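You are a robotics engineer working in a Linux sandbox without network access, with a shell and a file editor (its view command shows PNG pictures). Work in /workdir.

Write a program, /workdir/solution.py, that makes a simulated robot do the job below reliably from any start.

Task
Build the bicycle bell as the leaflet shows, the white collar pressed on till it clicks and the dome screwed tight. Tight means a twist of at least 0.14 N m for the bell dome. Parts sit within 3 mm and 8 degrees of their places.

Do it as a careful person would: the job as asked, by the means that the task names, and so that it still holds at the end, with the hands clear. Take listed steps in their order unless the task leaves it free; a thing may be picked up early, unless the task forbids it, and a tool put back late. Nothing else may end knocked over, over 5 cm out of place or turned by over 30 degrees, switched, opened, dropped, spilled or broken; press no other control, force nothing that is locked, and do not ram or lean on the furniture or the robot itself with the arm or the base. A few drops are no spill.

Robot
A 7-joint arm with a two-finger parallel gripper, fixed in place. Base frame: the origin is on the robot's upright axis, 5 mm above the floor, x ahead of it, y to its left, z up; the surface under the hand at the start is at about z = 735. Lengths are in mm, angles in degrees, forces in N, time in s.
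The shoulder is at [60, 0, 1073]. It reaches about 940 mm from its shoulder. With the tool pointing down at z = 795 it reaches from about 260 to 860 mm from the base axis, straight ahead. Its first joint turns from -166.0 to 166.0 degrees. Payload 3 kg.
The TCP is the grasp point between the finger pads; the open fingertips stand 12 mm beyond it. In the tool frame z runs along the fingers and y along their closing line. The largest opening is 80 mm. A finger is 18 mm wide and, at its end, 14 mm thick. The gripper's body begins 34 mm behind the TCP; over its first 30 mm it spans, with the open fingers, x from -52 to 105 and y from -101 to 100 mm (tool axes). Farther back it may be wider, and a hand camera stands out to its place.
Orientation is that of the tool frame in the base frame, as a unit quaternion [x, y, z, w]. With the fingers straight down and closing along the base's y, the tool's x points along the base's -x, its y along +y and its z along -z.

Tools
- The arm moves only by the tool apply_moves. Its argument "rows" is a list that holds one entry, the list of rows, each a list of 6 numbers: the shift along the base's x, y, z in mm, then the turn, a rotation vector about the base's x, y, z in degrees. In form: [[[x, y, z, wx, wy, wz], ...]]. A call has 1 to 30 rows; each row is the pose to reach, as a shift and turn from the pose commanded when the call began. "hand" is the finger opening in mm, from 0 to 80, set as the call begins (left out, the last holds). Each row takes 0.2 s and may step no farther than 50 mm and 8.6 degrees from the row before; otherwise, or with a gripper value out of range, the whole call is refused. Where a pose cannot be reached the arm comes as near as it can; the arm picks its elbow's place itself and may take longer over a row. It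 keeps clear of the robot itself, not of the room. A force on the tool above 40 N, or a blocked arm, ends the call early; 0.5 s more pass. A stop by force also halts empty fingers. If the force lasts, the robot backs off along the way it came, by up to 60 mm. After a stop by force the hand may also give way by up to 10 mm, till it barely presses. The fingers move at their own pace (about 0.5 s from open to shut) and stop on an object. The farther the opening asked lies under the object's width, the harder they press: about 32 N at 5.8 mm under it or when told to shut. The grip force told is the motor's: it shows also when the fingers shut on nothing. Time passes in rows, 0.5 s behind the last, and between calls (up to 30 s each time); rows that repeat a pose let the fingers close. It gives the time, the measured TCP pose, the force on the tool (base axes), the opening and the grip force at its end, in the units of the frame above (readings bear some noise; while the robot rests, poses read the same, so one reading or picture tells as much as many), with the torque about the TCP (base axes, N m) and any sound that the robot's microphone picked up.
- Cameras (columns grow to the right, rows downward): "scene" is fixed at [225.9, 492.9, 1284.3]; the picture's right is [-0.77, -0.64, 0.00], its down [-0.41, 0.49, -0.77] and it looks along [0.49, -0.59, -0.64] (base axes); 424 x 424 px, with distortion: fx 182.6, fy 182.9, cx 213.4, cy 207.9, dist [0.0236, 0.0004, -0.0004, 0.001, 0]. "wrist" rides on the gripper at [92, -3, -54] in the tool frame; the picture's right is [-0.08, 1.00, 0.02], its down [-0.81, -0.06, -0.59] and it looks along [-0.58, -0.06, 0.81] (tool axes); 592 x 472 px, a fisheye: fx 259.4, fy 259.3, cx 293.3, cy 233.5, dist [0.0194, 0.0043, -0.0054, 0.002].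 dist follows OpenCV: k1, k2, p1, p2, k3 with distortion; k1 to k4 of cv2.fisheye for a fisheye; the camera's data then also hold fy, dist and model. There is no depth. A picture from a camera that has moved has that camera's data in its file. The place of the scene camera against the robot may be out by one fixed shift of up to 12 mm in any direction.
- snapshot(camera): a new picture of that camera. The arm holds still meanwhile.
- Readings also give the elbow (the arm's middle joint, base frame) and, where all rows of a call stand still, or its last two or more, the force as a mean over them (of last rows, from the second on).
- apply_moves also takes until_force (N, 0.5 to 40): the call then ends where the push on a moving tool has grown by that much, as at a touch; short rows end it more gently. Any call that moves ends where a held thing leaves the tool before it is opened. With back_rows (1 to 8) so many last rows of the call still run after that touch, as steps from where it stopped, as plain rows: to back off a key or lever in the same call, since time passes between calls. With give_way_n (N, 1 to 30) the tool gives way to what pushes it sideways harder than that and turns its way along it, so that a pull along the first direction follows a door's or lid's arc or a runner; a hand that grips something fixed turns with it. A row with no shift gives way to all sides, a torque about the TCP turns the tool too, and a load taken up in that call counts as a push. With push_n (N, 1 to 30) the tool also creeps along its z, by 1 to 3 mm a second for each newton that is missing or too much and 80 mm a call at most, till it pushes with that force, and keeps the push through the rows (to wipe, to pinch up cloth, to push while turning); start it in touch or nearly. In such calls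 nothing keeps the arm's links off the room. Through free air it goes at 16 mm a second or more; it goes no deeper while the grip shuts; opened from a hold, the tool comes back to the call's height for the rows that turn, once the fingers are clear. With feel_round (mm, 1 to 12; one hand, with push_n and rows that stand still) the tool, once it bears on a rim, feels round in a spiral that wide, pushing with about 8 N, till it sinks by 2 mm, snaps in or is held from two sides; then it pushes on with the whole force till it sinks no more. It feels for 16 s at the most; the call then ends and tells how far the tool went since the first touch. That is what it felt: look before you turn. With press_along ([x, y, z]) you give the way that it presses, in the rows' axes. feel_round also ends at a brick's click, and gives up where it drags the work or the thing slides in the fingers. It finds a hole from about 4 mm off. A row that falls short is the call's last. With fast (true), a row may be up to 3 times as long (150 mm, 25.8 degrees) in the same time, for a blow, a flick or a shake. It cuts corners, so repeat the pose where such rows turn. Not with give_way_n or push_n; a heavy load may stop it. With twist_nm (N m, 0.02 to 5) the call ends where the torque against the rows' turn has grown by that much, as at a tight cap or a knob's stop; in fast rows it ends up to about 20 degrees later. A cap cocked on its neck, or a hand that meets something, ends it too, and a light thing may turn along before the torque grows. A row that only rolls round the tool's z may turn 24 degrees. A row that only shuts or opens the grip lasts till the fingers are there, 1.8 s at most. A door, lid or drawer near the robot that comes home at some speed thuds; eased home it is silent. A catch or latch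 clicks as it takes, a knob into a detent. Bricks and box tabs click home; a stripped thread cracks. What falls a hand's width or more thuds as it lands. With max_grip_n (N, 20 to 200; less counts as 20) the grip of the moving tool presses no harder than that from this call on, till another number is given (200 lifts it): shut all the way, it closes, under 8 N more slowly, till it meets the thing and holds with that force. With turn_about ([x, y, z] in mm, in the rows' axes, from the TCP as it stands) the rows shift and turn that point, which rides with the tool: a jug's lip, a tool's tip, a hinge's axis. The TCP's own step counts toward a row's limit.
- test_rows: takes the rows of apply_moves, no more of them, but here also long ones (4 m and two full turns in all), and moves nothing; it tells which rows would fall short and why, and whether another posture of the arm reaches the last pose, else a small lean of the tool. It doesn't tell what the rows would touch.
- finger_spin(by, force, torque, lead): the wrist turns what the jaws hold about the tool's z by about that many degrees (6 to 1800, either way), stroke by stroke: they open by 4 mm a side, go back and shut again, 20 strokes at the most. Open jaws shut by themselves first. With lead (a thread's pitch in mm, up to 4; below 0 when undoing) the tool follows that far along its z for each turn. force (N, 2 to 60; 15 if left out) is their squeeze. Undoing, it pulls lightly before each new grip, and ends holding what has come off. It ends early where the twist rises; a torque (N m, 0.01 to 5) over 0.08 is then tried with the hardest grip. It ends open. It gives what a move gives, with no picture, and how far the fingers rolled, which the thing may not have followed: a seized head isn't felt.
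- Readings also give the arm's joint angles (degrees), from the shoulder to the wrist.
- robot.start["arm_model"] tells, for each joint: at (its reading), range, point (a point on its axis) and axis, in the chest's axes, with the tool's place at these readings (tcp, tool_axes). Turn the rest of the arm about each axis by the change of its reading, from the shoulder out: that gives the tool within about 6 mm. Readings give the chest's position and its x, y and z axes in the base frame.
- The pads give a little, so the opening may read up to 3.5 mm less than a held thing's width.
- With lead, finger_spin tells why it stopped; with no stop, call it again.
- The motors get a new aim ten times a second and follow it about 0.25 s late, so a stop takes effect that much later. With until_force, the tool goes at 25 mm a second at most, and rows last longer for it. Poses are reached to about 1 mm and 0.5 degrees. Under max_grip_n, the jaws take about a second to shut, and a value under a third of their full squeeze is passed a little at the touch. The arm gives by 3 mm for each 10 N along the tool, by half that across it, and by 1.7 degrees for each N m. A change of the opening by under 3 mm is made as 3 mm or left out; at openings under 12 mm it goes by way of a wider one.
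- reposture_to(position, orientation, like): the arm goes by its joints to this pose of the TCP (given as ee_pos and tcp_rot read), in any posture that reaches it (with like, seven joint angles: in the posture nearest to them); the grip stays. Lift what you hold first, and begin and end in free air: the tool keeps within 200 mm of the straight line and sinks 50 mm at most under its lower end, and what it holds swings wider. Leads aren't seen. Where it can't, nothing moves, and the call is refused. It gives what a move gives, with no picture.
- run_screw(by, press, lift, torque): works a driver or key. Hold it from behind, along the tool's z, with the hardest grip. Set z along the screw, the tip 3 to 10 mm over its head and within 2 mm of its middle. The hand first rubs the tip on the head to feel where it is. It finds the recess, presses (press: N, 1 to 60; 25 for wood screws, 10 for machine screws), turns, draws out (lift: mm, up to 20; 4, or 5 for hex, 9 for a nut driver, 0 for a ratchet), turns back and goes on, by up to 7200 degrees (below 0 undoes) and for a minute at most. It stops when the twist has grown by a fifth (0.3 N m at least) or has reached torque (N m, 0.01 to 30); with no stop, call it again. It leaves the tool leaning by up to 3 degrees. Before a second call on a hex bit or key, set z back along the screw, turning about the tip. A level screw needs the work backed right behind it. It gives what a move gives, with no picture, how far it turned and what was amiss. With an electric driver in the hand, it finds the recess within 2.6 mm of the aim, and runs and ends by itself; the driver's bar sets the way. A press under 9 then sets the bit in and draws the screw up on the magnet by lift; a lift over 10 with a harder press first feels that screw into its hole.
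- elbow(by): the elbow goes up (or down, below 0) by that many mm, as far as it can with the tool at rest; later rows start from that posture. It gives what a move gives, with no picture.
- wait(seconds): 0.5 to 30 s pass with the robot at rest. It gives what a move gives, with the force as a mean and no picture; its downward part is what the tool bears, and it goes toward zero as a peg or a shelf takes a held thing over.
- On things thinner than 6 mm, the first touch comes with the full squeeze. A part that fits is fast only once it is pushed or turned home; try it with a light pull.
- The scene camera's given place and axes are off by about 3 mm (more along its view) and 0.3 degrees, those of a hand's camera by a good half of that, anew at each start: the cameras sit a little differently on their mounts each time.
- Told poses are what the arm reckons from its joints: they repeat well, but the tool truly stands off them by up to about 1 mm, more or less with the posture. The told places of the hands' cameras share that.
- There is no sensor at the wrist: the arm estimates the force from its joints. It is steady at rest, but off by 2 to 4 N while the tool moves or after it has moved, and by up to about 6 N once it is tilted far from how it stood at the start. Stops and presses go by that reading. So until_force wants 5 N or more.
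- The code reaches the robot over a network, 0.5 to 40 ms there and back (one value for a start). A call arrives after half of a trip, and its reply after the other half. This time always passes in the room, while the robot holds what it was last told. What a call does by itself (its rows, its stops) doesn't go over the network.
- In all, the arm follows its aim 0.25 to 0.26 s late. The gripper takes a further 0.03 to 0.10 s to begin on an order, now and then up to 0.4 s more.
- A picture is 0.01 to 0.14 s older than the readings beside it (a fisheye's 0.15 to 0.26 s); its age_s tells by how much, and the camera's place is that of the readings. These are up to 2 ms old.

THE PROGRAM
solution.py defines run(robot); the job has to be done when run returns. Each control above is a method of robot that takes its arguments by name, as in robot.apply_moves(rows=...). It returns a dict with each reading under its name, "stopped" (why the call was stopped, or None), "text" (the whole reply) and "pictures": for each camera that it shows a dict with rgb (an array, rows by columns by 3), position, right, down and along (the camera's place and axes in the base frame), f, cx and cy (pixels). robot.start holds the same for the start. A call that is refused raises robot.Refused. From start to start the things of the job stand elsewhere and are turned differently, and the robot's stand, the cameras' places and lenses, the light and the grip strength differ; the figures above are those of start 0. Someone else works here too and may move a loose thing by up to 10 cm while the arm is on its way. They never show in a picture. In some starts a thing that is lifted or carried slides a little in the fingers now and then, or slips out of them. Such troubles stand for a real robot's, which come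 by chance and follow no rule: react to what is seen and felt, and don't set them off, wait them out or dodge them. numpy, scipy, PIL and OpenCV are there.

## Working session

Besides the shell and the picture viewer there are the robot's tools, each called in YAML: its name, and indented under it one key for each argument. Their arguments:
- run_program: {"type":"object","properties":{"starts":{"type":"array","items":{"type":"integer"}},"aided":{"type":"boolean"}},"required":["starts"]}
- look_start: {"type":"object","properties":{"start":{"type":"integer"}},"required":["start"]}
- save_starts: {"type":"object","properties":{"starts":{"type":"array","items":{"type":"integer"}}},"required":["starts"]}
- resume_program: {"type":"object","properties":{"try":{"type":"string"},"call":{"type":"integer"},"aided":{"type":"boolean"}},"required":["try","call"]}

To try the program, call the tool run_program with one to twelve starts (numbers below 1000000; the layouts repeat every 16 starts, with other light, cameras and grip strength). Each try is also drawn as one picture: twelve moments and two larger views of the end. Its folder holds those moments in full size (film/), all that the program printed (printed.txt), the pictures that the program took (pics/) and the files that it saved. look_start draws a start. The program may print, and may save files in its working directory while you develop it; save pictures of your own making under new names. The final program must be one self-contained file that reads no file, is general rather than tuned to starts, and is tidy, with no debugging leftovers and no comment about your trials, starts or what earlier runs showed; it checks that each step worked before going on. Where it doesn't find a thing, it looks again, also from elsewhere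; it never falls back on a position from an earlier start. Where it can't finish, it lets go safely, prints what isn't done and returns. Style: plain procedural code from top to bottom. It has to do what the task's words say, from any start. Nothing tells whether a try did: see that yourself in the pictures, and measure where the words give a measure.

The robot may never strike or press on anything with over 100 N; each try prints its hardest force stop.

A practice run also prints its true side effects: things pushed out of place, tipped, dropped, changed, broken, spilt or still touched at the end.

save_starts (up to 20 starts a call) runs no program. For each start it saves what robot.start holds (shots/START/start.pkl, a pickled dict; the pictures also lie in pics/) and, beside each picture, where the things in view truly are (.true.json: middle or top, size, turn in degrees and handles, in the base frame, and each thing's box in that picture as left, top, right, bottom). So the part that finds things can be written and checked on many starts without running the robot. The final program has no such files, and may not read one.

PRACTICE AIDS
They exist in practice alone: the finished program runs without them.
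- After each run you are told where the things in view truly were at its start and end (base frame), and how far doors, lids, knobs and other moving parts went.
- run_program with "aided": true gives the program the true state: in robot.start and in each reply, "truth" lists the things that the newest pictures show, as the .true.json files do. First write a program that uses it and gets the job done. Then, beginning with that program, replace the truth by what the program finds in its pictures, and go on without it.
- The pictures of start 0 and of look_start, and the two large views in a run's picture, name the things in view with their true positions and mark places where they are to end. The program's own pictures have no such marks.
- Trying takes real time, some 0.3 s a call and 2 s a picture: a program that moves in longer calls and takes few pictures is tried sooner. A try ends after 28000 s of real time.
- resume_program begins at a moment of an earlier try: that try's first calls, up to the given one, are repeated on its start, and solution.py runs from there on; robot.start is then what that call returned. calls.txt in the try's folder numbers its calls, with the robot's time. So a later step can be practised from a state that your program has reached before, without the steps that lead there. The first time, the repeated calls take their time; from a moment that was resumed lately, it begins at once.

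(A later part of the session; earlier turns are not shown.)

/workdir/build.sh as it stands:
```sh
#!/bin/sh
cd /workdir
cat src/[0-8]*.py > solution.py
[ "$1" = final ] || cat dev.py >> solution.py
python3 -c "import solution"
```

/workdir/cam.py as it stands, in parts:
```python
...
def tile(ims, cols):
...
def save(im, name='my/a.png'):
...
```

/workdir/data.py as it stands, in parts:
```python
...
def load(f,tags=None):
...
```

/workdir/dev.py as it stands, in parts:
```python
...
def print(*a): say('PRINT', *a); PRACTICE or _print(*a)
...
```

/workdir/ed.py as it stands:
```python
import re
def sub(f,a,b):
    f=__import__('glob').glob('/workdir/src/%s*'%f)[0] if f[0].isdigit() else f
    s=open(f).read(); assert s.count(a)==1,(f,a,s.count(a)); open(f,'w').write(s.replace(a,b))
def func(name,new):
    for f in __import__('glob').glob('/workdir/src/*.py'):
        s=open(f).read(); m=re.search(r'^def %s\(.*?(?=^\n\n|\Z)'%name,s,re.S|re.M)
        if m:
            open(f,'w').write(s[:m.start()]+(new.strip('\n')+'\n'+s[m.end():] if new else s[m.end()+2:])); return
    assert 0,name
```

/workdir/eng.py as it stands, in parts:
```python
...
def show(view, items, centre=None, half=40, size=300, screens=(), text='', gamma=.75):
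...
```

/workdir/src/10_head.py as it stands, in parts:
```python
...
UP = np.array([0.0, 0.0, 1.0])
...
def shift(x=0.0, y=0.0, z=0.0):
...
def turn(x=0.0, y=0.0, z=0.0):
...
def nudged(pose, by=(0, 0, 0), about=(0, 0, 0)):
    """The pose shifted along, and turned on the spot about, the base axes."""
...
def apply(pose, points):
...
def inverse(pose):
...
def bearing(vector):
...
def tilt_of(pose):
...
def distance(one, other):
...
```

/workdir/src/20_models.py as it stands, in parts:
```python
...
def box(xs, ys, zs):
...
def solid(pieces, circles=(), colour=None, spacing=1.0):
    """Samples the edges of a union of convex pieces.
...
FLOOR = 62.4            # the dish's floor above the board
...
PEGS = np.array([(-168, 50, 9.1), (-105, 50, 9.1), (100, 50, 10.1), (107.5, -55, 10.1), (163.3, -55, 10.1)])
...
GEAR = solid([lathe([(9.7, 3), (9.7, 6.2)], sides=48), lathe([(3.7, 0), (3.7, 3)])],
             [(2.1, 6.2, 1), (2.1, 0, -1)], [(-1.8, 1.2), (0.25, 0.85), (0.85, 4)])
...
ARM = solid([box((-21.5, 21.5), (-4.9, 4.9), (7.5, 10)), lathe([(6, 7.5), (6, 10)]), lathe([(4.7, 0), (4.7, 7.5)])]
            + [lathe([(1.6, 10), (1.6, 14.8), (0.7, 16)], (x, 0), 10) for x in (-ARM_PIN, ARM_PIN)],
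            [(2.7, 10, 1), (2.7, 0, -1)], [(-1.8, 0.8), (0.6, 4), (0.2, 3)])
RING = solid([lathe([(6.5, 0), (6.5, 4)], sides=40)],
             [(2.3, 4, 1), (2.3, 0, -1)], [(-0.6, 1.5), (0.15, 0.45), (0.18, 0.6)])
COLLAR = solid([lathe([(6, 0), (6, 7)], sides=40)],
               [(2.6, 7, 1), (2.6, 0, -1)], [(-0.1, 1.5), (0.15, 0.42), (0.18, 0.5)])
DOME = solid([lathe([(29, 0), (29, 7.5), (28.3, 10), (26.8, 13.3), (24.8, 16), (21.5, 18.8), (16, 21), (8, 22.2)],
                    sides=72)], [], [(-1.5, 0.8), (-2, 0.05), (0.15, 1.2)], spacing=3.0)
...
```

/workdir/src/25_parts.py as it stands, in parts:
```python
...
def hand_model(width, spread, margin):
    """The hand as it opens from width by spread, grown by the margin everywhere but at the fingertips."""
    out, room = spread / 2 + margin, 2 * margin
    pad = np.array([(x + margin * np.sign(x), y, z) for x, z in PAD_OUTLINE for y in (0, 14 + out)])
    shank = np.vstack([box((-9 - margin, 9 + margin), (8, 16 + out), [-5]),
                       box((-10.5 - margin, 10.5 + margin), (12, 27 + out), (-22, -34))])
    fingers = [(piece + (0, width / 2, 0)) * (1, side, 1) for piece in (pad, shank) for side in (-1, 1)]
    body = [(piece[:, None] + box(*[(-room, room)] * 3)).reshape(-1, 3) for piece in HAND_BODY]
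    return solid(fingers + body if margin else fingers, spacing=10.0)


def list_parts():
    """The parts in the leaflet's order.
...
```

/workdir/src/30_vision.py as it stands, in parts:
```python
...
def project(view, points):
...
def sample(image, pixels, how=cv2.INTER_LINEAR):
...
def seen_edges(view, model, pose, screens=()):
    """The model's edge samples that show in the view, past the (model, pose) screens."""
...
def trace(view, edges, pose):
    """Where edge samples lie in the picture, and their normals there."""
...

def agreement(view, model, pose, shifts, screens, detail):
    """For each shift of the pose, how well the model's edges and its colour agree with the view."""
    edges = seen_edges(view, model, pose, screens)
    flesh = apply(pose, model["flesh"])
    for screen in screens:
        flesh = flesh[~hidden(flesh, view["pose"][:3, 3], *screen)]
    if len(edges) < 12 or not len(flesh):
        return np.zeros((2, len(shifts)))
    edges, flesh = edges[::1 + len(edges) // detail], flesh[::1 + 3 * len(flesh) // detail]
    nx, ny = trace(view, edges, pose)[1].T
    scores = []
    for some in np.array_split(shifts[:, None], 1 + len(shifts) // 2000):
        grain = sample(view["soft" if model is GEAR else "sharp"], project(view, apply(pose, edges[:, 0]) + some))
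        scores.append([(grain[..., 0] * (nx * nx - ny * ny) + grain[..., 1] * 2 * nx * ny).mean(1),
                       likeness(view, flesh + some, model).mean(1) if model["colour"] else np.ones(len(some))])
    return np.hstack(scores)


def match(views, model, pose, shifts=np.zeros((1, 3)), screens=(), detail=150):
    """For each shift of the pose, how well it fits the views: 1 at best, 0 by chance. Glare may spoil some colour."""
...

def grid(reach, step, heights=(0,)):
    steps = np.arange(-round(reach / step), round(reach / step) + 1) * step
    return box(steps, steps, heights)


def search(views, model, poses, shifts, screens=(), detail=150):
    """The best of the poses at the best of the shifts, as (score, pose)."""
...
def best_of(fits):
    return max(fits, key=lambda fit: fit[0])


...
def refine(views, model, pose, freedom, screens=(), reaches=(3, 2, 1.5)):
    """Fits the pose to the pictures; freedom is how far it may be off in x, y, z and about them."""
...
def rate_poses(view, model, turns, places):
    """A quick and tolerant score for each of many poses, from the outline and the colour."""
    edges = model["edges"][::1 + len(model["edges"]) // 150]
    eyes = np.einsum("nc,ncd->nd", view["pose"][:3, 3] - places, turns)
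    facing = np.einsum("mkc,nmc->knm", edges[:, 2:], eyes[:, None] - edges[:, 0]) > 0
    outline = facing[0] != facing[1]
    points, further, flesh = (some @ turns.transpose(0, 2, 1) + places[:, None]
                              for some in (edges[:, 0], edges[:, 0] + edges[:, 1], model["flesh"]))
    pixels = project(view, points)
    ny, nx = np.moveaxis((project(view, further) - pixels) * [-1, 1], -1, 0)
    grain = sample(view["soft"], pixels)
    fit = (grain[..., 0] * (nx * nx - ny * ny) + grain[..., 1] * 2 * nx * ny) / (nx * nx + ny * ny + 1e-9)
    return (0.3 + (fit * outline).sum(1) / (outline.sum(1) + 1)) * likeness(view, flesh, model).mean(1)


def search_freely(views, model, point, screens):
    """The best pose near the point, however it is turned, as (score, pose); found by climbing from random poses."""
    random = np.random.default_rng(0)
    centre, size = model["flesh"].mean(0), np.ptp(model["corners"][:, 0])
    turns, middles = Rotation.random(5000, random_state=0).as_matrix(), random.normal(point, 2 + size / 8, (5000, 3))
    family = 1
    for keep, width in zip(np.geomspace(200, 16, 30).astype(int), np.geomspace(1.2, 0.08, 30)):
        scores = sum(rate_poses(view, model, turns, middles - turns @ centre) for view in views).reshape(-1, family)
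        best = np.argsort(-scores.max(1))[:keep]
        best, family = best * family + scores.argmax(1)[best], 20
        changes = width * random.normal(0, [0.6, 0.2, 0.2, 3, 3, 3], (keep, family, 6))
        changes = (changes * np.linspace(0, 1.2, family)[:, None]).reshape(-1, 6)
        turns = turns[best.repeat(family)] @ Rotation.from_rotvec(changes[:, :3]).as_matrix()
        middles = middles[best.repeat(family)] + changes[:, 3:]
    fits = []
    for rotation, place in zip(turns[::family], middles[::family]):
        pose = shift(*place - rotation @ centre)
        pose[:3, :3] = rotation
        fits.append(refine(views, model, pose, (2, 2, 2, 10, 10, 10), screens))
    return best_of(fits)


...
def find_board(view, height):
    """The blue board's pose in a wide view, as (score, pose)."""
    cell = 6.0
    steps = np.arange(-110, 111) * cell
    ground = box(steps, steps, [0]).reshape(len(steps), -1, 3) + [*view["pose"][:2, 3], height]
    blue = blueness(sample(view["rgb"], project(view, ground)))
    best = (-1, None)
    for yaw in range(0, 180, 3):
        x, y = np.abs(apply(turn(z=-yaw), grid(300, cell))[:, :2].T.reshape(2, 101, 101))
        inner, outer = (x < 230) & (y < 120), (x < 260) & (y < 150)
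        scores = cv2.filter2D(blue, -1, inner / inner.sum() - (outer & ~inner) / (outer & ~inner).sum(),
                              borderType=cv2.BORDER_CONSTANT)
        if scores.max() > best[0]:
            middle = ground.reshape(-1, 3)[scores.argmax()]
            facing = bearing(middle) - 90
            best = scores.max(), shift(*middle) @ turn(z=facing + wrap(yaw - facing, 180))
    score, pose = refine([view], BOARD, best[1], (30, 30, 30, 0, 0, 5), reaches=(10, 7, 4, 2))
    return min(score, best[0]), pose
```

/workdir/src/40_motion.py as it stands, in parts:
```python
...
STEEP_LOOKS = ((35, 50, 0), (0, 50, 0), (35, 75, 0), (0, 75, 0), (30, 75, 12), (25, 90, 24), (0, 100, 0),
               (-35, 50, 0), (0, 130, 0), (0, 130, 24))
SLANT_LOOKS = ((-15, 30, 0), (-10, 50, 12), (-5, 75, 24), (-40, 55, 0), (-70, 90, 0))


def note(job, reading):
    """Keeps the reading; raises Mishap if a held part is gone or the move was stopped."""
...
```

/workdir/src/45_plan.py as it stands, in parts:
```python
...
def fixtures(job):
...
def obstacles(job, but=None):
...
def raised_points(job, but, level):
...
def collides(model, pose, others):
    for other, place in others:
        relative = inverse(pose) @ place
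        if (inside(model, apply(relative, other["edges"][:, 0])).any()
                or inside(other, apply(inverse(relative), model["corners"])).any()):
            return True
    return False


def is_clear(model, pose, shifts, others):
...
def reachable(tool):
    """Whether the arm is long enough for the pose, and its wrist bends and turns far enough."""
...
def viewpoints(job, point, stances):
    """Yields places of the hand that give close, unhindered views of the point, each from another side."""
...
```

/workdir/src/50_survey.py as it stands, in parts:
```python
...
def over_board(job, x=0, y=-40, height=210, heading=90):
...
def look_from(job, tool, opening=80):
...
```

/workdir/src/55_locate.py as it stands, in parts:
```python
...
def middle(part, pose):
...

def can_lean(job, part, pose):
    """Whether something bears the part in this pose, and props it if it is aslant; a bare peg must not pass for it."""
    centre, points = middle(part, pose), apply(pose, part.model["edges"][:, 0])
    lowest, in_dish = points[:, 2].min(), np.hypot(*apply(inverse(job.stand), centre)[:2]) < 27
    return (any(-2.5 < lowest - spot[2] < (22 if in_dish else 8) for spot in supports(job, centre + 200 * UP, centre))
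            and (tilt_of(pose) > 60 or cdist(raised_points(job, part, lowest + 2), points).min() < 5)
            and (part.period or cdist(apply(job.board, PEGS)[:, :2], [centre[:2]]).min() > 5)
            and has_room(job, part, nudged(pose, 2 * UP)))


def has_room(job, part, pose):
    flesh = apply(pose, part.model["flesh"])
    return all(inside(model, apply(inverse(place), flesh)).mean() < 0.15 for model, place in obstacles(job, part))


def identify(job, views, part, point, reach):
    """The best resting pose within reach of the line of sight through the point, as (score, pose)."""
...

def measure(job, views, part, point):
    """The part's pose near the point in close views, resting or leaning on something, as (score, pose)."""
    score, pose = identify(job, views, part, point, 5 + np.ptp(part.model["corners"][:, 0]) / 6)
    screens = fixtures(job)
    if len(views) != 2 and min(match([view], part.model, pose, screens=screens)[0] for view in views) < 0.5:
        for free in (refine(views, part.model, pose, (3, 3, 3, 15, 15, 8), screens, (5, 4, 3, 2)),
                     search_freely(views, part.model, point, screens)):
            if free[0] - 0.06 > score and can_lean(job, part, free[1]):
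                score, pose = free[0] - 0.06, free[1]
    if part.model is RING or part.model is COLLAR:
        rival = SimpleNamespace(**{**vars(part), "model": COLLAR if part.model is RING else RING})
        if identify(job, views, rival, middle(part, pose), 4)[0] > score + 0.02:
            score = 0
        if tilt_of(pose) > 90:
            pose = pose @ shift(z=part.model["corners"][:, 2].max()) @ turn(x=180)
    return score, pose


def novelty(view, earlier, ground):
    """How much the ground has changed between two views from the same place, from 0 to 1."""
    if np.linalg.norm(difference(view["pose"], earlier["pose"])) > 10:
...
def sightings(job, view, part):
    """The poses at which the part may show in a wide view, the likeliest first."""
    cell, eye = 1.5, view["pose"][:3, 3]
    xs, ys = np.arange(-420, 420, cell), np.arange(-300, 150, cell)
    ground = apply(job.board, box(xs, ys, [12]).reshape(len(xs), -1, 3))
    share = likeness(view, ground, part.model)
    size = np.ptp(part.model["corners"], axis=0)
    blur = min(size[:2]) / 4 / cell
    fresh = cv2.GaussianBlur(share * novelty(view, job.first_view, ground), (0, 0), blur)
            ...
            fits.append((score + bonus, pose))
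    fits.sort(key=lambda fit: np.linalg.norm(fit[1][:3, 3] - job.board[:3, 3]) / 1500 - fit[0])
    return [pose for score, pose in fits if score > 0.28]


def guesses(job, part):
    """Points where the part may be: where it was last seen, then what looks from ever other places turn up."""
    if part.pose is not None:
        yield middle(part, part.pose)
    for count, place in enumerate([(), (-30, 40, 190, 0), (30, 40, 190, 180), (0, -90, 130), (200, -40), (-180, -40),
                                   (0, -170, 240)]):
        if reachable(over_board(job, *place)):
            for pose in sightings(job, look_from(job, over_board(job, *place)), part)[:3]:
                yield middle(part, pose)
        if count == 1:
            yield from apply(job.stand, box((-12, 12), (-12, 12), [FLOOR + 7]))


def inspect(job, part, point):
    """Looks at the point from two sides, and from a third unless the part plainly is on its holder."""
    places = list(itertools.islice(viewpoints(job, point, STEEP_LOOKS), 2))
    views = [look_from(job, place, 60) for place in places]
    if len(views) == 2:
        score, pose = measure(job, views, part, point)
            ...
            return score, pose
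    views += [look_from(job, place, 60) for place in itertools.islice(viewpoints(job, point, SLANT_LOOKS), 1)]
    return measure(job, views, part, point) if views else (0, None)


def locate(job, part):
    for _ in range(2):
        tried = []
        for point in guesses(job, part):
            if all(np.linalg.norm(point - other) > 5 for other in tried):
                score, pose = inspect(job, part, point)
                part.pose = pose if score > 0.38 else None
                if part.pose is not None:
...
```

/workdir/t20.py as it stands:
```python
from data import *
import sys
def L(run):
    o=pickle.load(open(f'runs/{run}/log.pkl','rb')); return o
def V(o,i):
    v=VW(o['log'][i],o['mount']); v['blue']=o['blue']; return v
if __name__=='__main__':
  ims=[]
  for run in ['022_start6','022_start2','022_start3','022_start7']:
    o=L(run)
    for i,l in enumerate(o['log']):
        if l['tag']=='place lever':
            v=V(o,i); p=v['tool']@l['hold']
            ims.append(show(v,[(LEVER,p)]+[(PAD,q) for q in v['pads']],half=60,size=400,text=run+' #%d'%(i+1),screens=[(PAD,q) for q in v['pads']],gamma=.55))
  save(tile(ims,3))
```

View /workdir/my/a.png

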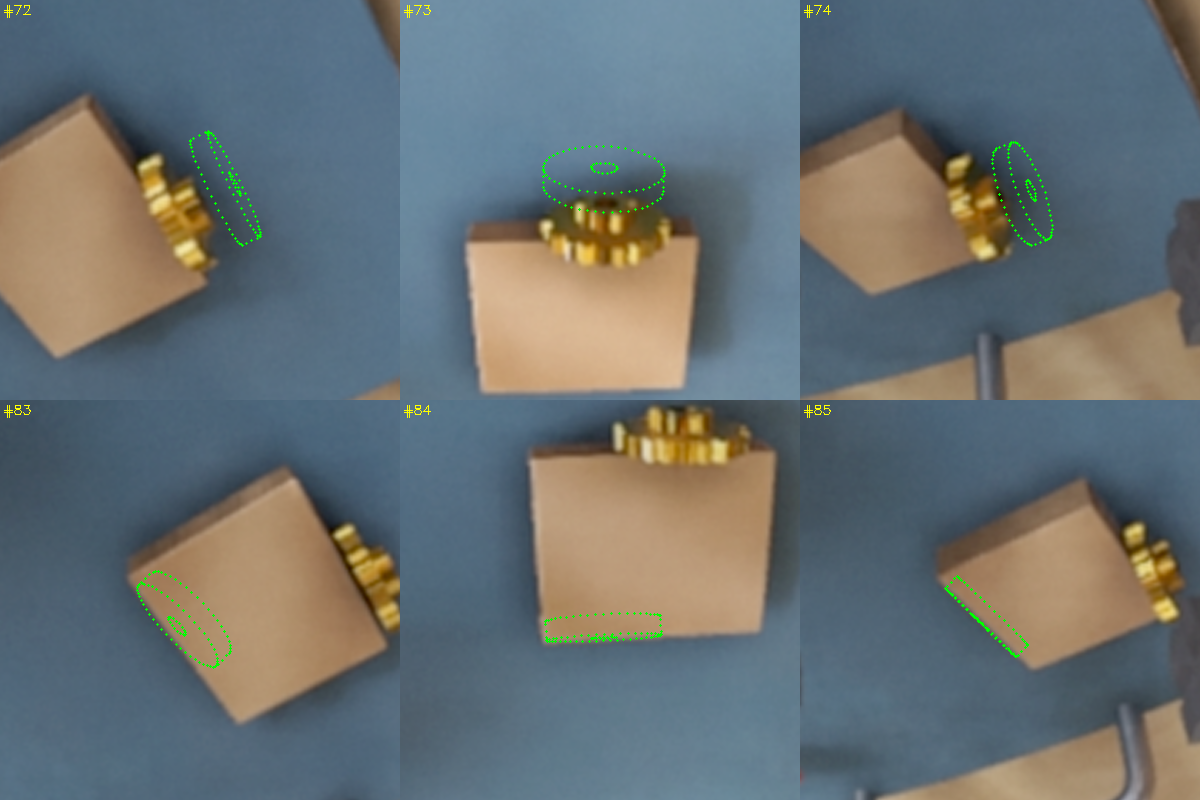

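```bash
cd /workdir && cat t17.py; cat eng.py; cat t28.py; ls runs | tr '\n' ' '; df -h /workdir | tail -1
```

```text
from drops import *
import sys
for n,job,p,V,t in cases(sys.argv[1:]):
    c=np.array(t['centre'],float); t0=time.time(); job.clutter=find_clutter(job,V[0]); job.first_view=VW([l for l in job.o['log'] if l['tag']=='survey'][1],job.mount); job.first_view['blue']=job.blue
    S=sightings(job,V[0],p); d=[round(np.linalg.norm(middle(p,s)-c)) for s in S[:3]]; t1=time.time()
    line='%d %s tilt %d: wide %s'%(n,p.name,t['tilt'],d); ok=d and d[0]<10
    if len(V)>1:
        sc,pose=measure(job,V[1:]+V[1:],p,c)
        e=np.linalg.norm(middle(p,pose)-c); line+=' close %.2f d%.0f t%.0f'%(sc,e,tilt_of(pose))
        ok=ok and sc>.48 and e<5 and abs(tilt_of(pose)-(t['tilt']%180 if 'ring' in p.name or 'col' in p.name else t['tilt']))<8
    if not ok: print(line,'(%.0fs %.0fs)'%(t1-t0,time.time()-t1))
import glob, pickle, json, time
for _f in sorted(glob.glob('/workdir/src/[0-8]*.py')): exec(compile(open(_f).read(), _f, 'exec'))
np.set_printoptions(suppress=True, precision=2, linewidth=170)
from cam import tile, save
def show(view, items, centre=None, half=40, size=300, screens=(), text='', gamma=.75):
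    centre = items[0][1][:3,3] if centre is None else np.array(centre,float)
    u, v = np.round(project(view, centre)); s = size / 2 / half
    M = np.array([[1 / s, 0, u - half - .5 + .5 / s], [0, 1 / s, v - half - .5 + .5 / s]])
    im = cv2.warpAffine((255*(view['rgb']/255)**gamma).astype(np.uint8), M, (size, size), flags=cv2.INTER_CUBIC | cv2.WARP_INVERSE_MAP)
    for (m, p), col in zip(items, itertools.cycle([(0,255,0),(255,0,255),(255,255,0),(0,255,255)])):
        for q in (project(view, apply(p, seen_edges(view, m, p, screens)[:, 0])) - [u - half - .5, v - half - .5]) * s - .5:
            cv2.circle(im, tuple(np.round(q).astype(int)), 0 if s<2 else 1, col, -1)
    cv2.putText(im, text, (3, 14), 0, .45, (255, 255, 0), 1)
    return im
def P4(p): return np.r_[p[:3,3], bearing(p[:,0])].round(2)
import sys; sys.argv=[0,0]
from t13 import *
def desc(job,t): return '%s h%.0f l%.0f'%(apply(inverse(job.board),t[:3,3]).round().astype(int),wrap(heading_of(inverse(job.board)@t)),lean_of(t))
for i in (1,6):
  for k in range(len(O)):
    job,p=scene(k,i); p.pose=lying(p,turn(x=180),0,apply(job.board,(-95,0,0) if i==1 else (120,0,0))); s='%s %d:'%(p.name,k)
    for n in range(3):
        r=plan_pick(job,p)
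        if r is None: s+=' NOPICK'; break
        job.hold=inverse(r[0])@p.pose; job.width=r[1][3]; p.pose=None
        t=plan_set_down(job,p); p.pose=nudged(t@job.hold,-.8*UP); s+=' pick l%.0f -> %s tilt %.0f;'%(lean_of(r[0]),desc(job,t),tilt_of(p.pose))
        if tilt_of(p.pose)<66: break
    print(s)
002_start11 003_start11 004_start11 005_start11 006_start11 007_start11 008_start11 009_start11 010_start11 011_start11 012_start11 013_start11 014_start27 014_start43 015_start43 016_start12 016_start7 017_start0 017_start1 017_start10 017_start13 017_start14 017_start2 017_start3 017_start4 017_start5 017_start6 017_start8 017_start9 018_start2 018_start7 019_start0 019_start15 019_start2 019_start7 020_start1 020_start10 020_start12 020_start13 020_start3 020_start4 020_start5 020_start6 020_start8 020_start9 021_start0 022_start2 022_start3 022_start6 022_start7 023_start1 023_start3 023_start4 023_start6 024_start1 024_start3 024_start5 024_start6 025_start10 025_start12 025_start8 025_start9 026_start12 026_start13 026_start14 026_start9 027_start0 027_start10 027_start12 027_start9 028_start0 028_start10 028_start9 /dev/vda        252G  6.6G   75G   9% /
```

```bash
cd /workdir && cat > epi.py <<'E'
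from t20 import *
import re
def episodes(pattern, lo=0, hi=2, names=None):
    for d in sorted(glob.glob('runs/'+pattern)):
        try: o=L(d[5:]); lines=open(d+'/log.txt').read().split('\n')
        except Exception: continue
        last=0
        for s in lines:
            m=re.search(r'inspect (.*?) (-?\d\.\d\d) \[(.*?)\] #(\d+)',s)
            if not m: continue
            name,sc,end=m[1],float(m[2]),int(m[4]); xyz=eval(m[3])[:3]
            idx=[i for i in range(max(last,end-3),end) if o['log'][i]['tag']=='inspect '+name]; last=end
            if not idx or not lo<sc<hi or 'poses' not in o['log'][idx[0]] or (names and name not in names): continue
            l=o['log'][idx[-1]]
            job=SimpleNamespace(parts=list_parts(),mount=o['mount'],board=o['board'],stand=l['stand'],clutter=o['clutter'],blue=o['blue'],hold=None)
            for p,q,dn in zip(job.parts,l['poses'],l['done']): p.pose=q; p.done=dn
            part=[p for p in job.parts if p.name==name][0]
            key='ring' if 'ring' in name else name
            T=[t for i in idx for t in o['log'][i]['truth'] or [] if key in t['name']]
            yield '%s#%d'%(d[5:],end),job,part,[V(o,i) for i in idx],apply(o['board'],xyz),sc,T
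def terr(part,pose,T):
    c=apply(pose,part.model['corners']); c=(c.min(0)+c.max(0))/2
    if not T: return 99,-1
    t=min(T,key=lambda t:np.linalg.norm(c-t['centre'])); return np.linalg.norm(c-t['centre']),t['tilt']
E
cat > t31.py <<'E'
from epi import *
k=int(sys.argv[1]); R=[]
for n,(tag,job,p,views,pt,sc,T) in enumerate(episodes('02[5-8]_*',0.25,0.56)):
    if n%2!=k: continue
    s,pose=measure(job,views,p,pt+(3*UP if p.model is not DOME else 8*UP))
    R.append((tag,p.name,s,pose))
pickle.dump(R,open('my/epi%d.pkl'%k,'wb'))
E
export OMP_NUM_THREADS=1; time (python3 t31.py 0 & python3 t31.py 1; wait)
```

```text
real	4m20.091s
user	8m27.609s
sys	0m4.651s
```

```bash
cd /workdir && cat > t32.py <<'E'
from epi import *
R={r[0]:r for k in (0,1) for r in pickle.load(open('my/epi%d.pkl'%k,'rb'))}
def own_edges(view, model, pose, screens):
    pixels, normals = trace(view, seen_edges(view, model, pose, screens), pose)
    for screen in screens:
        known, across = trace(view, seen_edges(view, *screen, screens), screen[1])
        gaps = pixels[:, None] - known
        own = ~((np.abs((gaps * across).sum(2)) < 3) & (np.linalg.norm(gaps, axis=2) < 7) & (np.abs(normals @ across.T) > 0.8)).any(1)
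        pixels, normals = pixels[own], normals[own]
    if not len(pixels): return np.zeros(0)
    grain = sample(view["soft" if model is GEAR else "sharp"], pixels[None])[0]
    nx, ny = normals.T
    return grain[:, 0] * (nx * nx - ny * ny) + grain[:, 1] * 2 * nx * ny
out=[]
for tag,job,p,views,pt,sc,T in episodes('02[5-8]_*',0.25,0.56):
    _,_,s,pose=R[tag]; e,tt=terr(p,pose,T)
    g=np.concatenate([own_edges(v,p.model,pose,fixtures(job)) for v in views])
    ol,col=np.mean([agreement(v,p.model,pose,np.zeros((1,3)),fixtures(job),150) for v in views],0)[:,0]
    out.append((e<5,p.name[-6:],s,'%s %s s%.2f outl %.2f own %.2f col %.2f e%.0f t%.0f/%.0f'%(tag.replace('_start','_'),p.name[-6:],s,ol,g.mean(),col,e,tilt_of(pose),tt)))
for o in sorted(out): 
    if o[2]>.25 and (not o[0] or o[2]<.5): print(o[3])
E
OMP_NUM_THREADS=1 python3 t32.py
```

```text
027_10#219 collar s0.32 outl 0.32 own 0.08 col 0.80 e130 t90/90
027_10#285 collar s0.33 outl 0.33 own 0.11 col 0.78 e130 t90/90
028_0#120 gear s0.31 outl 0.29 own 0.21 col 0.83 e140 t90/90
028_0#114 gear s0.33 outl 0.33 own 0.21 col 0.93 e137 t90/90
028_0#145 gear s0.36 outl 0.42 own -0.02 col 0.73 e38 t61/90
028_0#110 gear s0.37 outl 0.48 own 0.05 col 0.56 e39 t60/90
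028_0#92 gear s0.39 outl 0.45 own -0.06 col 0.80 e38 t59/90
028_0#79 gear s0.39 outl 0.45 own -0.08 col 0.77 e38 t56/90
028_0#139 gear s0.41 outl 0.47 own -0.04 col 0.75 e36 t59/90
028_0#133 gear s0.41 outl 0.47 own -0.02 col 0.77 e38 t59/90
028_0#98 gear s0.42 outl 0.48 own -0.00 col 0.76 e39 t59/90
028_0#127 gear s0.42 outl 0.48 own -0.08 col 0.78 e38 t57/90
028_0#86 gear s0.42 outl 0.48 own -0.05 col 0.74 e37 t59/90
028_0#152 gear s0.45 outl 0.51 own 0.01 col 0.70 e38 t56/90
026_9#200 t ring s0.27 outl 0.36 own 0.17 col 0.48 e151 t0/0
026_9#191 t ring s0.29 outl 0.38 own 0.20 col 0.47 e151 t0/0
027_10#81 t ring s0.29 outl 0.29 own 0.18 col 0.85 e61 t90/0
028_9#89 t ring s0.30 outl 0.39 own 0.22 col 0.48 e237 t0/0
027_10#108 t ring s0.32 outl 0.38 own 0.35 col 0.97 e49 t78/0
027_10#151 t ring s0.34 outl 0.34 own -0.11 col 0.84 e49 t90/0
027_10#126 t ring s0.34 outl 0.34 own 0.34 col 0.91 e105 t0/0
027_10#95 t ring s0.35 outl 0.35 own 0.35 col 0.93 e105 t0/0
027_10#65 t ring s0.35 outl 0.35 own 0.35 col 0.92 e105 t0/0
028_9#85 t ring s0.35 outl 0.41 own 0.31 col 0.69 e155 t40/0
027_10#155 t ring s0.37 outl 0.37 own 0.37 col 0.92 e105 t0/0
027_10#78 t ring s0.37 outl 0.43 own 0.03 col 1.00 e57 t79/0
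026_14#136 t ring s0.37 outl 0.43 own 0.30 col 0.98 e160 t63/0
027_10#142 t ring s0.38 outl 0.44 own 0.03 col 1.00 e56 t79/0
027_10#148 t ring s0.39 outl 0.45 own 0.07 col 0.99 e56 t75/0
026_14#184 t ring s0.41 outl 0.47 own 0.11 col 1.00 e120 t75/0
027_10#114 t ring s0.41 outl 0.47 own 0.31 col 0.93 e64 t63/0
027_10#288 collar s0.32 outl 0.57 own 0.57 col 0.87 e1 t90/90
027_10#222 collar s0.33 outl 0.59 own 0.59 col 0.81 e1 t90/90
026_14#244 dome s0.47 outl 0.47 own 0.50 col 0.87 e4 t0/22
026_13#56 er arm s0.43 outl 0.49 own 0.46 col 0.73 e3 t72/90
027_9#110 er arm s0.48 outl 0.54 own 0.54 col 0.79 e1 t130/128
028_0#149 gear s0.34 outl 0.39 own 0.37 col 0.91 e3 t90/90
028_0#83 gear s0.34 outl 0.40 own 0.39 col 0.93 e3 t89/90
028_0#75 gear s0.34 outl 0.39 own 0.38 col 0.97 e3 t90/90
028_0#124 gear s0.35 outl 0.40 own 0.40 col 0.93 e3 t90/90
028_10#25 lever s0.43 outl 0.49 own 0.49 col 0.99 e1 t68/68
027_0#16 lever s0.49 outl 0.49 own 0.50 col 0.93 e2 t0/0
027_12#15 lever s0.50 outl 0.50 own 0.51 col 0.98 e3 t0/0
```

```bash
cd /workdir && cat > t33.py <<'E'
from epi import *
ims=[]
for tag,job,p,views,pt,sc,T in episodes('028_start0',0,1,['striker arm']):
    if tag.split('#')[1] in ('170','176'):
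        s,pose=search_freely(views,p.model,pt+3*UP,fixtures(job))
        print(tag,s,terr(p,pose,T),tilt_of(pose),can_lean(job,p,pose),apply(inverse(job.stand),middle(p,pose)),apply(inverse(job.stand)@pose,p.model['corners'])[:,2].min(),has_room(job,p,nudged(pose,2*UP)))
        ims+=[show(v,[(ARM,pose)],half=70,size=380,text=tag,gamma=.7,screens=fixtures(job)) for v in views]
save(tile(ims,3))
E
OMP_NUM_THREADS=1 python3 t33.py
```

```text
028_start0#170 0.5378358105356439 (np.float64(1.9655462589868855), 46) 46.20115260916467 False [-23.91   7.22  70.4 ] 54.019960880725904 True
028_start0#176 0.5392862577053786 (np.float64(1.808936939631546), 46) 46.63396712543282 False [-23.71   6.71  70.45] 53.61745766382807 True
```

View /workdir/my/a.png

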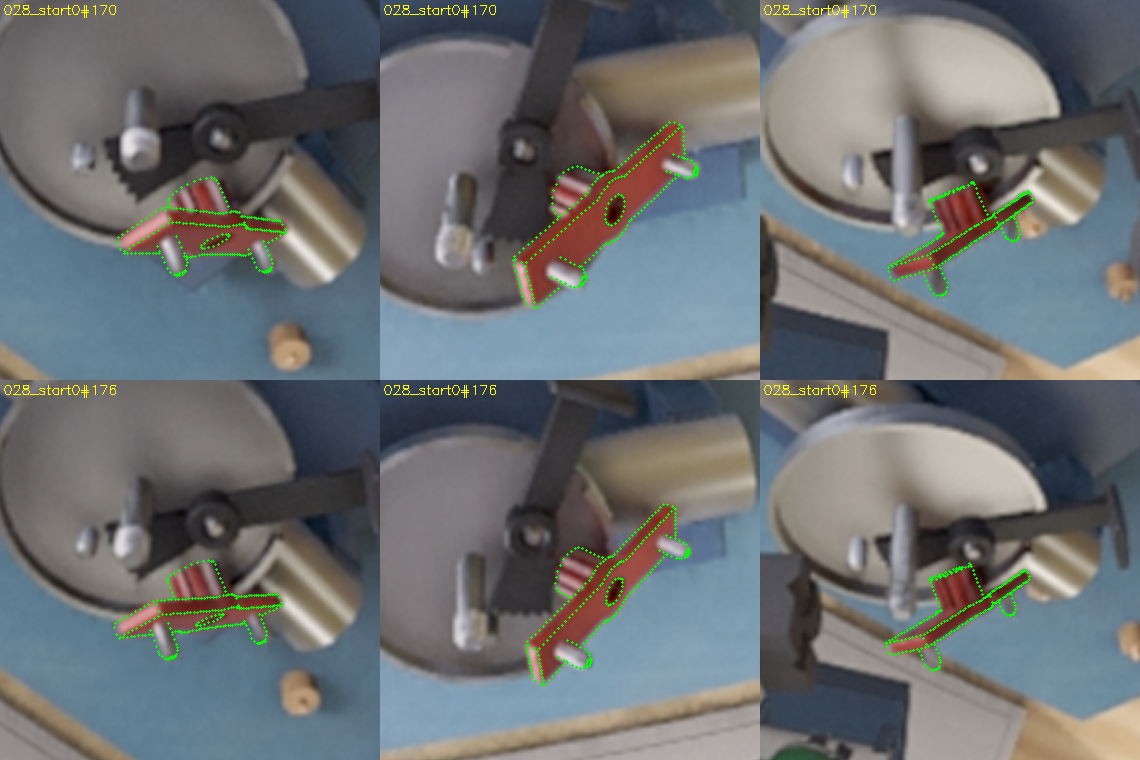

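```bash
cd /workdir && cp -r src my/src_before_e10 && cat > e10.py <<'E'
from ed import *
sub('30','''def agreement(view''','''def edge_fit(grain, normals):
    """1 where a plain edge has the given normal, -1 where it runs across, 0 where there is none."""
    nx, ny = np.moveaxis(normals, -1, 0)
    return (grain[..., 0] * (nx * nx - ny * ny) + grain[..., 1] * 2 * nx * ny) / (nx * nx + ny * ny + 1e-9)


def grain_for(view, model):
    return view["soft" if model is GEAR else "sharp"]


def agreement(view''')
sub('30','''    nx, ny = trace(view, edges, pose)[1].T
    scores = []
''','''    normals, scores = trace(view, edges, pose)[1], []
''')
sub('30','''sample(view["soft" if model is GEAR else "sharp"], project''','''sample(grain_for(view, model), project''')
sub('30','''[(grain[..., 0] * (nx * nx - ny * ny) + grain[..., 1] * 2 * nx * ny).mean(1),''','''[edge_fit(grain, normals).mean(1),''')
sub('30','''    ny, nx = np.moveaxis((project(view, further) - pixels) * [-1, 1], -1, 0)
    grain = sample(view["soft"], pixels)
    fit = (grain[..., 0] * (nx * nx - ny * ny) + grain[..., 1] * 2 * nx * ny) / (nx * nx + ny * ny + 1e-9)
    return (0.3 + (fit * outline).sum(1)''','''    fits = edge_fit(sample(view["soft"], pixels), (project(view, further) - pixels)[..., ::-1] * [1, -1])
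    return (0.3 + (fits * outline).sum(1)''')
sub('30','''def grid(reach, step, heights=(0,)):
    steps = np.arange(-round(reach / step), round(reach / step) + 1) * step
''','''def own_match(views, model, pose, screens):
    """How well those edges of the model show that can't be mistaken for edges of the screens."""
    fits = [0.0]
    for view in views:
        pixels, normals = trace(view, seen_edges(view, model, pose, screens), pose)
        for screen in screens:
            known, across = trace(view, seen_edges(view, *screen, screens), screen[1])
            gaps = np.abs(((pixels[:, None] - known) * across).sum(2))
            own = ~((gaps < 3) & (cdist(pixels, known) < 7) & (np.abs(normals @ across.T) > 0.8)).any(1)
            pixels, normals = pixels[own], normals[own]
        if len(pixels):
            fits.extend(edge_fit(sample(grain_for(view, model), pixels[None])[0], normals))
    return np.mean(fits)


def grid(reach, spacing, heights=(0,)):
    steps = np.arange(-round(reach / spacing), round(reach / spacing) + 1) * spacing
''')
sub('30','key=lambda fit: fit[0])','key=lambda pair: pair[0])')
sub('30','''    for rotation, place in zip(turns[::family], middles[::family]):
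        pose = shift(*place - rotation @ centre)''','''    for rotation, spot in zip(turns[::family], middles[::family]):
        pose = shift(*spot - rotation @ centre)''')
sub('30','''            middle = ground.reshape(-1, 3)[scores.argmax()]
            facing = bearing(middle) - 90
            best = scores.max(), shift(*middle)''','''            centre = ground.reshape(-1, 3)[scores.argmax()]
            facing = bearing(centre) - 90
            best = scores.max(), shift(*centre)''')
sub('20','''    fingers = [(piece''','''    jaws = [(piece''')
sub('20','solid(fingers + body if margin else fingers,','solid(jaws + body if margin else jaws,')
sub('45','''    for other, place in others:
        relative = inverse(pose) @ place''','''    for other, where in others:
        relative = inverse(pose) @ where''')
func('can_lean','''
def can_lean(job, part, pose):
    """Whether something bears the part in this pose, and props it if it is aslant; a bare peg must not pass for it."""
    points = apply(pose, part.model["edges"][:, 0])
    return (not is_clear(part.model, pose, np.outer((-2, -4, -7), UP), obstacles(job, part))
            and (tilt_of(pose) > 60 or cdist(raised_points(job, part, points[:, 2].min() + 2), points).min() < 5)
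            and (part.period or cdist(apply(job.board, PEGS)[:, :2], [middle(part, pose)[:2]]).min() > 5)
            and has_room(job, part, nudged(pose, 2 * UP)))
''')
sub('55','apply(inverse(place), flesh)).mean() < 0.15 for model, place in','apply(inverse(where), flesh)).mean() < 0.15 for model, where in')
func('measure','''
def measure(job, views, part, point):
    """The part's pose near the point in close views, resting or leaning on something, as (score, pose)."""
    screens = fixtures(job)
    plain, pose = identify(job, views, part, point, 5 + np.ptp(part.model["corners"][:, 0]) / 6)
    score = min(plain, own_match(views, part.model, pose, screens) + 0.02)
    if len(views) != 2 and min(match([view], part.model, pose, screens=screens)[0] for view in views) < 0.5:
        for merit, free in (refine(views, part.model, pose, (3, 3, 3, 15, 15, 8), screens, (5, 4, 3, 2)),
                            search_freely(views, part.model, point, screens)):
            merit = min(merit, own_match(views, part.model, free, screens) + 0.02) - 0.06
            if merit > score and can_lean(job, part, free):
                score, pose = merit, free
    if part.model is RING or part.model is COLLAR:
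        rival = SimpleNamespace(**{**vars(part), "model": COLLAR if part.model is RING else RING})
        if identify(job, views, rival, middle(part, pose), 4)[0] > max(score, plain) + 0.02:
            score = 0
        if tilt_of(pose) > 90:
            pose = pose @ shift(z=part.model["corners"][:, 2].max()) @ turn(x=180)
    return score, pose
''')
sub('55','key=lambda fit: np.linalg.norm(fit[1][:3, 3] - job.board[:3, 3]) / 1500 - fit[0])','key=lambda pair: distance(pair[1], job.board) / 1500 - pair[0])')
func('guesses','''
def guesses(job, part):
    """Points where the part may be: where it was last seen, then what looks from ever other places turn up."""
    if part.pose is not None:
        yield middle(part, part.pose)
    for count, stance in enumerate(WIDE_LOOKS):
        if reachable(over_board(job, *stance)):
            for pose in sightings(job, look_from(job, over_board(job, *stance)), part)[:3]:
                yield middle(part, pose)
        if count == 1:
            yield from apply(job.stand, box((-12, 12), (-12, 12), [FLOOR + 7]))
''')
sub('40','''(-70, 90, 0))
''','''(-70, 90, 0))
# For wide looks: x, y and height over the board, and the heading.
WIDE_LOOKS = ((), (-30, 40, 190, 0), (30, 40, 190, 180), (0, -90, 130), (200, -40), (-180, -40), (0, -170, 240))
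''')
sub('55','''    places = list(itertools.islice(viewpoints(job, point, STEEP_LOOKS), 2))
    views = [look_from(job, place, 60) for place in places]
''','''    views = [look_from(job, tool, 60) for tool in itertools.islice(viewpoints(job, point, STEEP_LOOKS), 2)]
''')
sub('55','[look_from(job, place, 60) for place in itertools','[look_from(job, tool, 60) for tool in itertools')
sub('55','''def locate(job, part):
''','''def locate(job, part):
    """Looks till the part is found. The small ones are the easiest to mistake, so they have to show more plainly."""
    enough = 0.38 if part.model is RING or part.model is COLLAR else 0.3
''')
sub('55','pose if score > 0.38 else None','pose if score > enough else None')
E
python3 e10.py && ./build.sh && python3 lint.py
cat > t31.py <<'E'
from epi import *
k=int(sys.argv[1]); R=[]
for n,(tag,job,p,views,pt,sc,T) in enumerate(episodes(sys.argv[2],float(sys.argv[3]),float(sys.argv[4]))):
    if n%2!=k: continue
    s,pose=measure(job,views,p,pt+(3*UP if p.model is not DOME else 8*UP))
    R.append((tag,p.name,s,pose,sc,*terr(p,pose,T),len(views)))
pickle.dump(R,open('my/epi%d.pkl'%k,'wb'))
E
export OMP_NUM_THREADS=1; (python3 t31.py 0 '02[4-8]_*' 0.1 2 & python3 t31.py 1 '02[4-8]_*' 0.1 2; wait; echo done)
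```

```text
Still running in the background as job /tmp/bash_jobs.1000/973b1e9f3e98 (pid 6599).Traceback (most recent call last):
  File "/workdir/e10.py", line 53, in <module>
    sub('20','''    fingers = [(piece''','''    jaws = [(piece''')
    ~~~^^^^^^^^^^^^^^^^^^^^^^^^^^^^^^^^^^^^^^^^^^^^^^^^^^^^^^^^^^^
  File "/workdir/ed.py", line 4, in sub
    s=open(f).read(); assert s.count(a)==1,(f,a,s.count(a)); open(f,'w').write(s.replace(a,b))
                             ^^^^^^^^^^^^^
AssertionError: ('/workdir/src/20_models.py', '    fingers = [(piece', 0)
```

```bash
cd /workdir && kill -- -$(cat /tmp/bash_jobs.1000/973b1e9f3e98/pid); cp my/src_before_e10/* src/ && grep -l "fingers = \[" src/* && sed -i "s/sub('20'/sub('25'/" e10.py && python3 e10.py && ./build.sh && python3 lint.py
```

```text
src/25_parts.py
unused run
```

```bash
cd /workdir && export OMP_NUM_THREADS=1; (python3 t31.py 0 '02[5-8]_*' 0.1 2 & python3 t31.py 1 '02[5-8]_*' 0.1 2; wait; echo done)
```

```text
Still running in the background as job /tmp/bash_jobs.1000/ac5ee1d057ce (pid 6653).
```

```bash
cd /workdir && cat /tmp/bash_jobs.1000/ac5ee1d057ce/stderr | tail; cat > t34.py <<'E'
from eng import *
R=[r for k in (0,1) for r in pickle.load(open('my/epi%d.pkl'%k,'rb'))]
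print(len(R))
for tag,name,s,pose,sc,e,tt,n in sorted(R,key=lambda r:(r[1],r[2])):
    th=.38 if 'ring' in name or 'col' in name else .3
    if (e<6 and (s<.45 or s<sc-.1 or (abs(tilt_of(pose)-tt)>10 and abs(tilt_of(pose)+tt-180)>10))) or (e>=6 and s>th-.06): print(tag,name,'%.2f was %.2f e%.0f t%.0f/%.0f n%d'%(s,sc,e,tilt_of(pose),tt,n))
E
python3 t34.py
```

```text
348
027_start10#288 collar 0.32 was 0.30 e1 t90/90 n2
027_start10#222 collar 0.33 was 0.32 e1 t90/90 n2
026_start14#244 dome 0.47 was 0.49 e4 t0/22 n3
026_start14#250 dome 0.60 was 0.55 e6 t28/22 n3
028_start0#149 gear 0.34 was 0.33 e3 t90/90 n3
028_start0#83 gear 0.34 was 0.34 e3 t89/90 n3
028_start0#75 gear 0.34 was 0.34 e3 t90/90 n3
028_start0#124 gear 0.35 was 0.34 e3 t90/90 n3
028_start0#120 gear 0.35 was 0.32 e132 t113/90 n3
025_start9#64 gear 0.68 was 0.68 e2 t0/33 n3
025_start9#34 gear 0.68 was 0.68 e2 t0/33 n3
025_start9#46 gear 0.68 was 0.69 e2 t0/33 n3
025_start9#70 gear 0.69 was 0.69 e2 t0/33 n3
025_start9#40 gear 0.69 was 0.68 e2 t0/33 n3
025_start9#82 gear 0.69 was 0.69 e2 t0/33 n3
025_start9#28 gear 0.69 was 0.69 e2 t0/33 n3
025_start9#76 gear 0.69 was 0.68 e2 t0/33 n3
027_start10#28 gear 0.82 was 0.92 e1 t0/0 n2
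027_start10#126 left ring 0.34 was 0.33 e105 t0/0 n3
027_start10#95 left ring 0.35 was 0.33 e105 t0/0 n3
027_start10#65 left ring 0.35 was 0.34 e105 t0/0 n3
027_start10#155 left ring 0.37 was 0.37 e105 t0/0 n3
026_start14#124 left ring 0.41 was 0.43 e169 t68/0 n3
026_start14#151 left ring 0.43 was 0.44 e165 t63/0 n3
026_start14#143 left ring 0.45 was 0.44 e164 t64/0 n3
026_start14#161 left ring 0.52 was 0.50 e164 t52/0 n3
028_start9#75 left ring 0.63 was 0.74 e1 t0/0 n2
026_start12#55 left ring 0.66 was 0.78 e1 t0/0 n2
027_start12#47 left ring 0.68 was 0.79 e1 t0/0 n2
027_start12#55 left ring 0.69 was 0.80 e1 t0/0 n2
026_start12#47 left ring 0.70 was 0.82 e1 t0/0 n2
028_start10#25 lever 0.43 was 0.43 e1 t68/68 n3
027_start10#15 lever 0.45 was 0.60 e0 t0/0 n2
025_start8#9 lever 0.48 was 0.61 e2 t0/0 n2
027_start0#190 right ring 0.54 was 0.66 e2 t0/0 n2
028_start9#99 right ring 0.60 was 0.70 e0 t0/0 n2
027_start12#63 right ring 0.68 was 0.78 e1 t0/0 n2
026_start12#63 right ring 0.69 was 0.79 e1 t0/0 n2
028_start0#215 striker arm 0.18 was 0.14 e2 t0/46 n3
028_start0#179 striker arm 0.36 was 0.20 e1 t50/46 n3
028_start0#234 striker arm 0.37 was 0.16 e2 t49/46 n3
026_start13#56 striker arm 0.42 was 0.47 e3 t72/90 n3
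028_start0#256 striker arm 0.42 was 0.12 e2 t52/46 n3
028_start0#201 striker arm 0.44 was 0.11 e2 t51/46 n3
028_start0#156 striker arm 0.45 was 0.52 e3 t0/0 n3
```

```bash
cd /workdir && cat > t33.py <<'E'
from epi import *
R={r[0]:r for k in (0,1) for r in pickle.load(open('my/epi%d.pkl'%k,'rb'))}
ims=[]
for want in sys.argv[1:]:
  for tag,job,p,views,pt,sc,T in episodes(want.split('#')[0]):
    if tag==want:
        pose=R[tag][3]; print(tag,apply(inverse(job.board),pose[:3,3]),[match([v],p.model,pose,screens=fixtures(job))[0].round(2) for v in views])
        ims+=[show(v,[(p.model,pose),*fixtures(job)],half=45,size=300,text=tag,gamma=.7,screens=fixtures(job)) for v in views]
save(tile(ims,3))
E
OMP_NUM_THREADS=1 python3 t33.py 025_start9#34 026_start14#161 028_start0#120; python3 story.py 025_start9 | grep gear | head -4 | cut -c1-250
```

```text
025_start9#34 [-93.65  47.48   0.  ] [np.float64(0.83), np.float64(0.77), np.float64(0.54)]
026_start14#161 [-47.63 -26.93  56.78] [np.float64(0.59), np.float64(0.65), np.float64(0.5)]
028_start0#120 [ -41.57 -122.71   -4.71] [np.float64(0.64), np.float64(0.0), np.float64(0.6)]
126 gear 0.97 [-105,52,9,42,0] #15 [([-105,51,12],-166,0)] |pick h102 l0 ((0,5,1,20,3),28) |TESTDROP place gear [-92,48,117] !it left the fingers
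187 gear 0.53 [-94,48,0,42,0] #22 [([-94,48,5],-167,33)] |pick h2 l0 ((0,5,1,20,3),28) !it isn't where it was a mo
232 gear 0.69 [-93,48,0,42,0] #28 [([-94,48,5],-167,33)] |pick h2 l0 ((0,5,1,20,3),28) !it isn't where it was a mo
284 gear 0.68 [-94,47,0,42,0] #34 [([-94,48,5],-167,33)] |pick h2 l0 ((0,5,1,20,3),28) !it isn't where it was a mo
```

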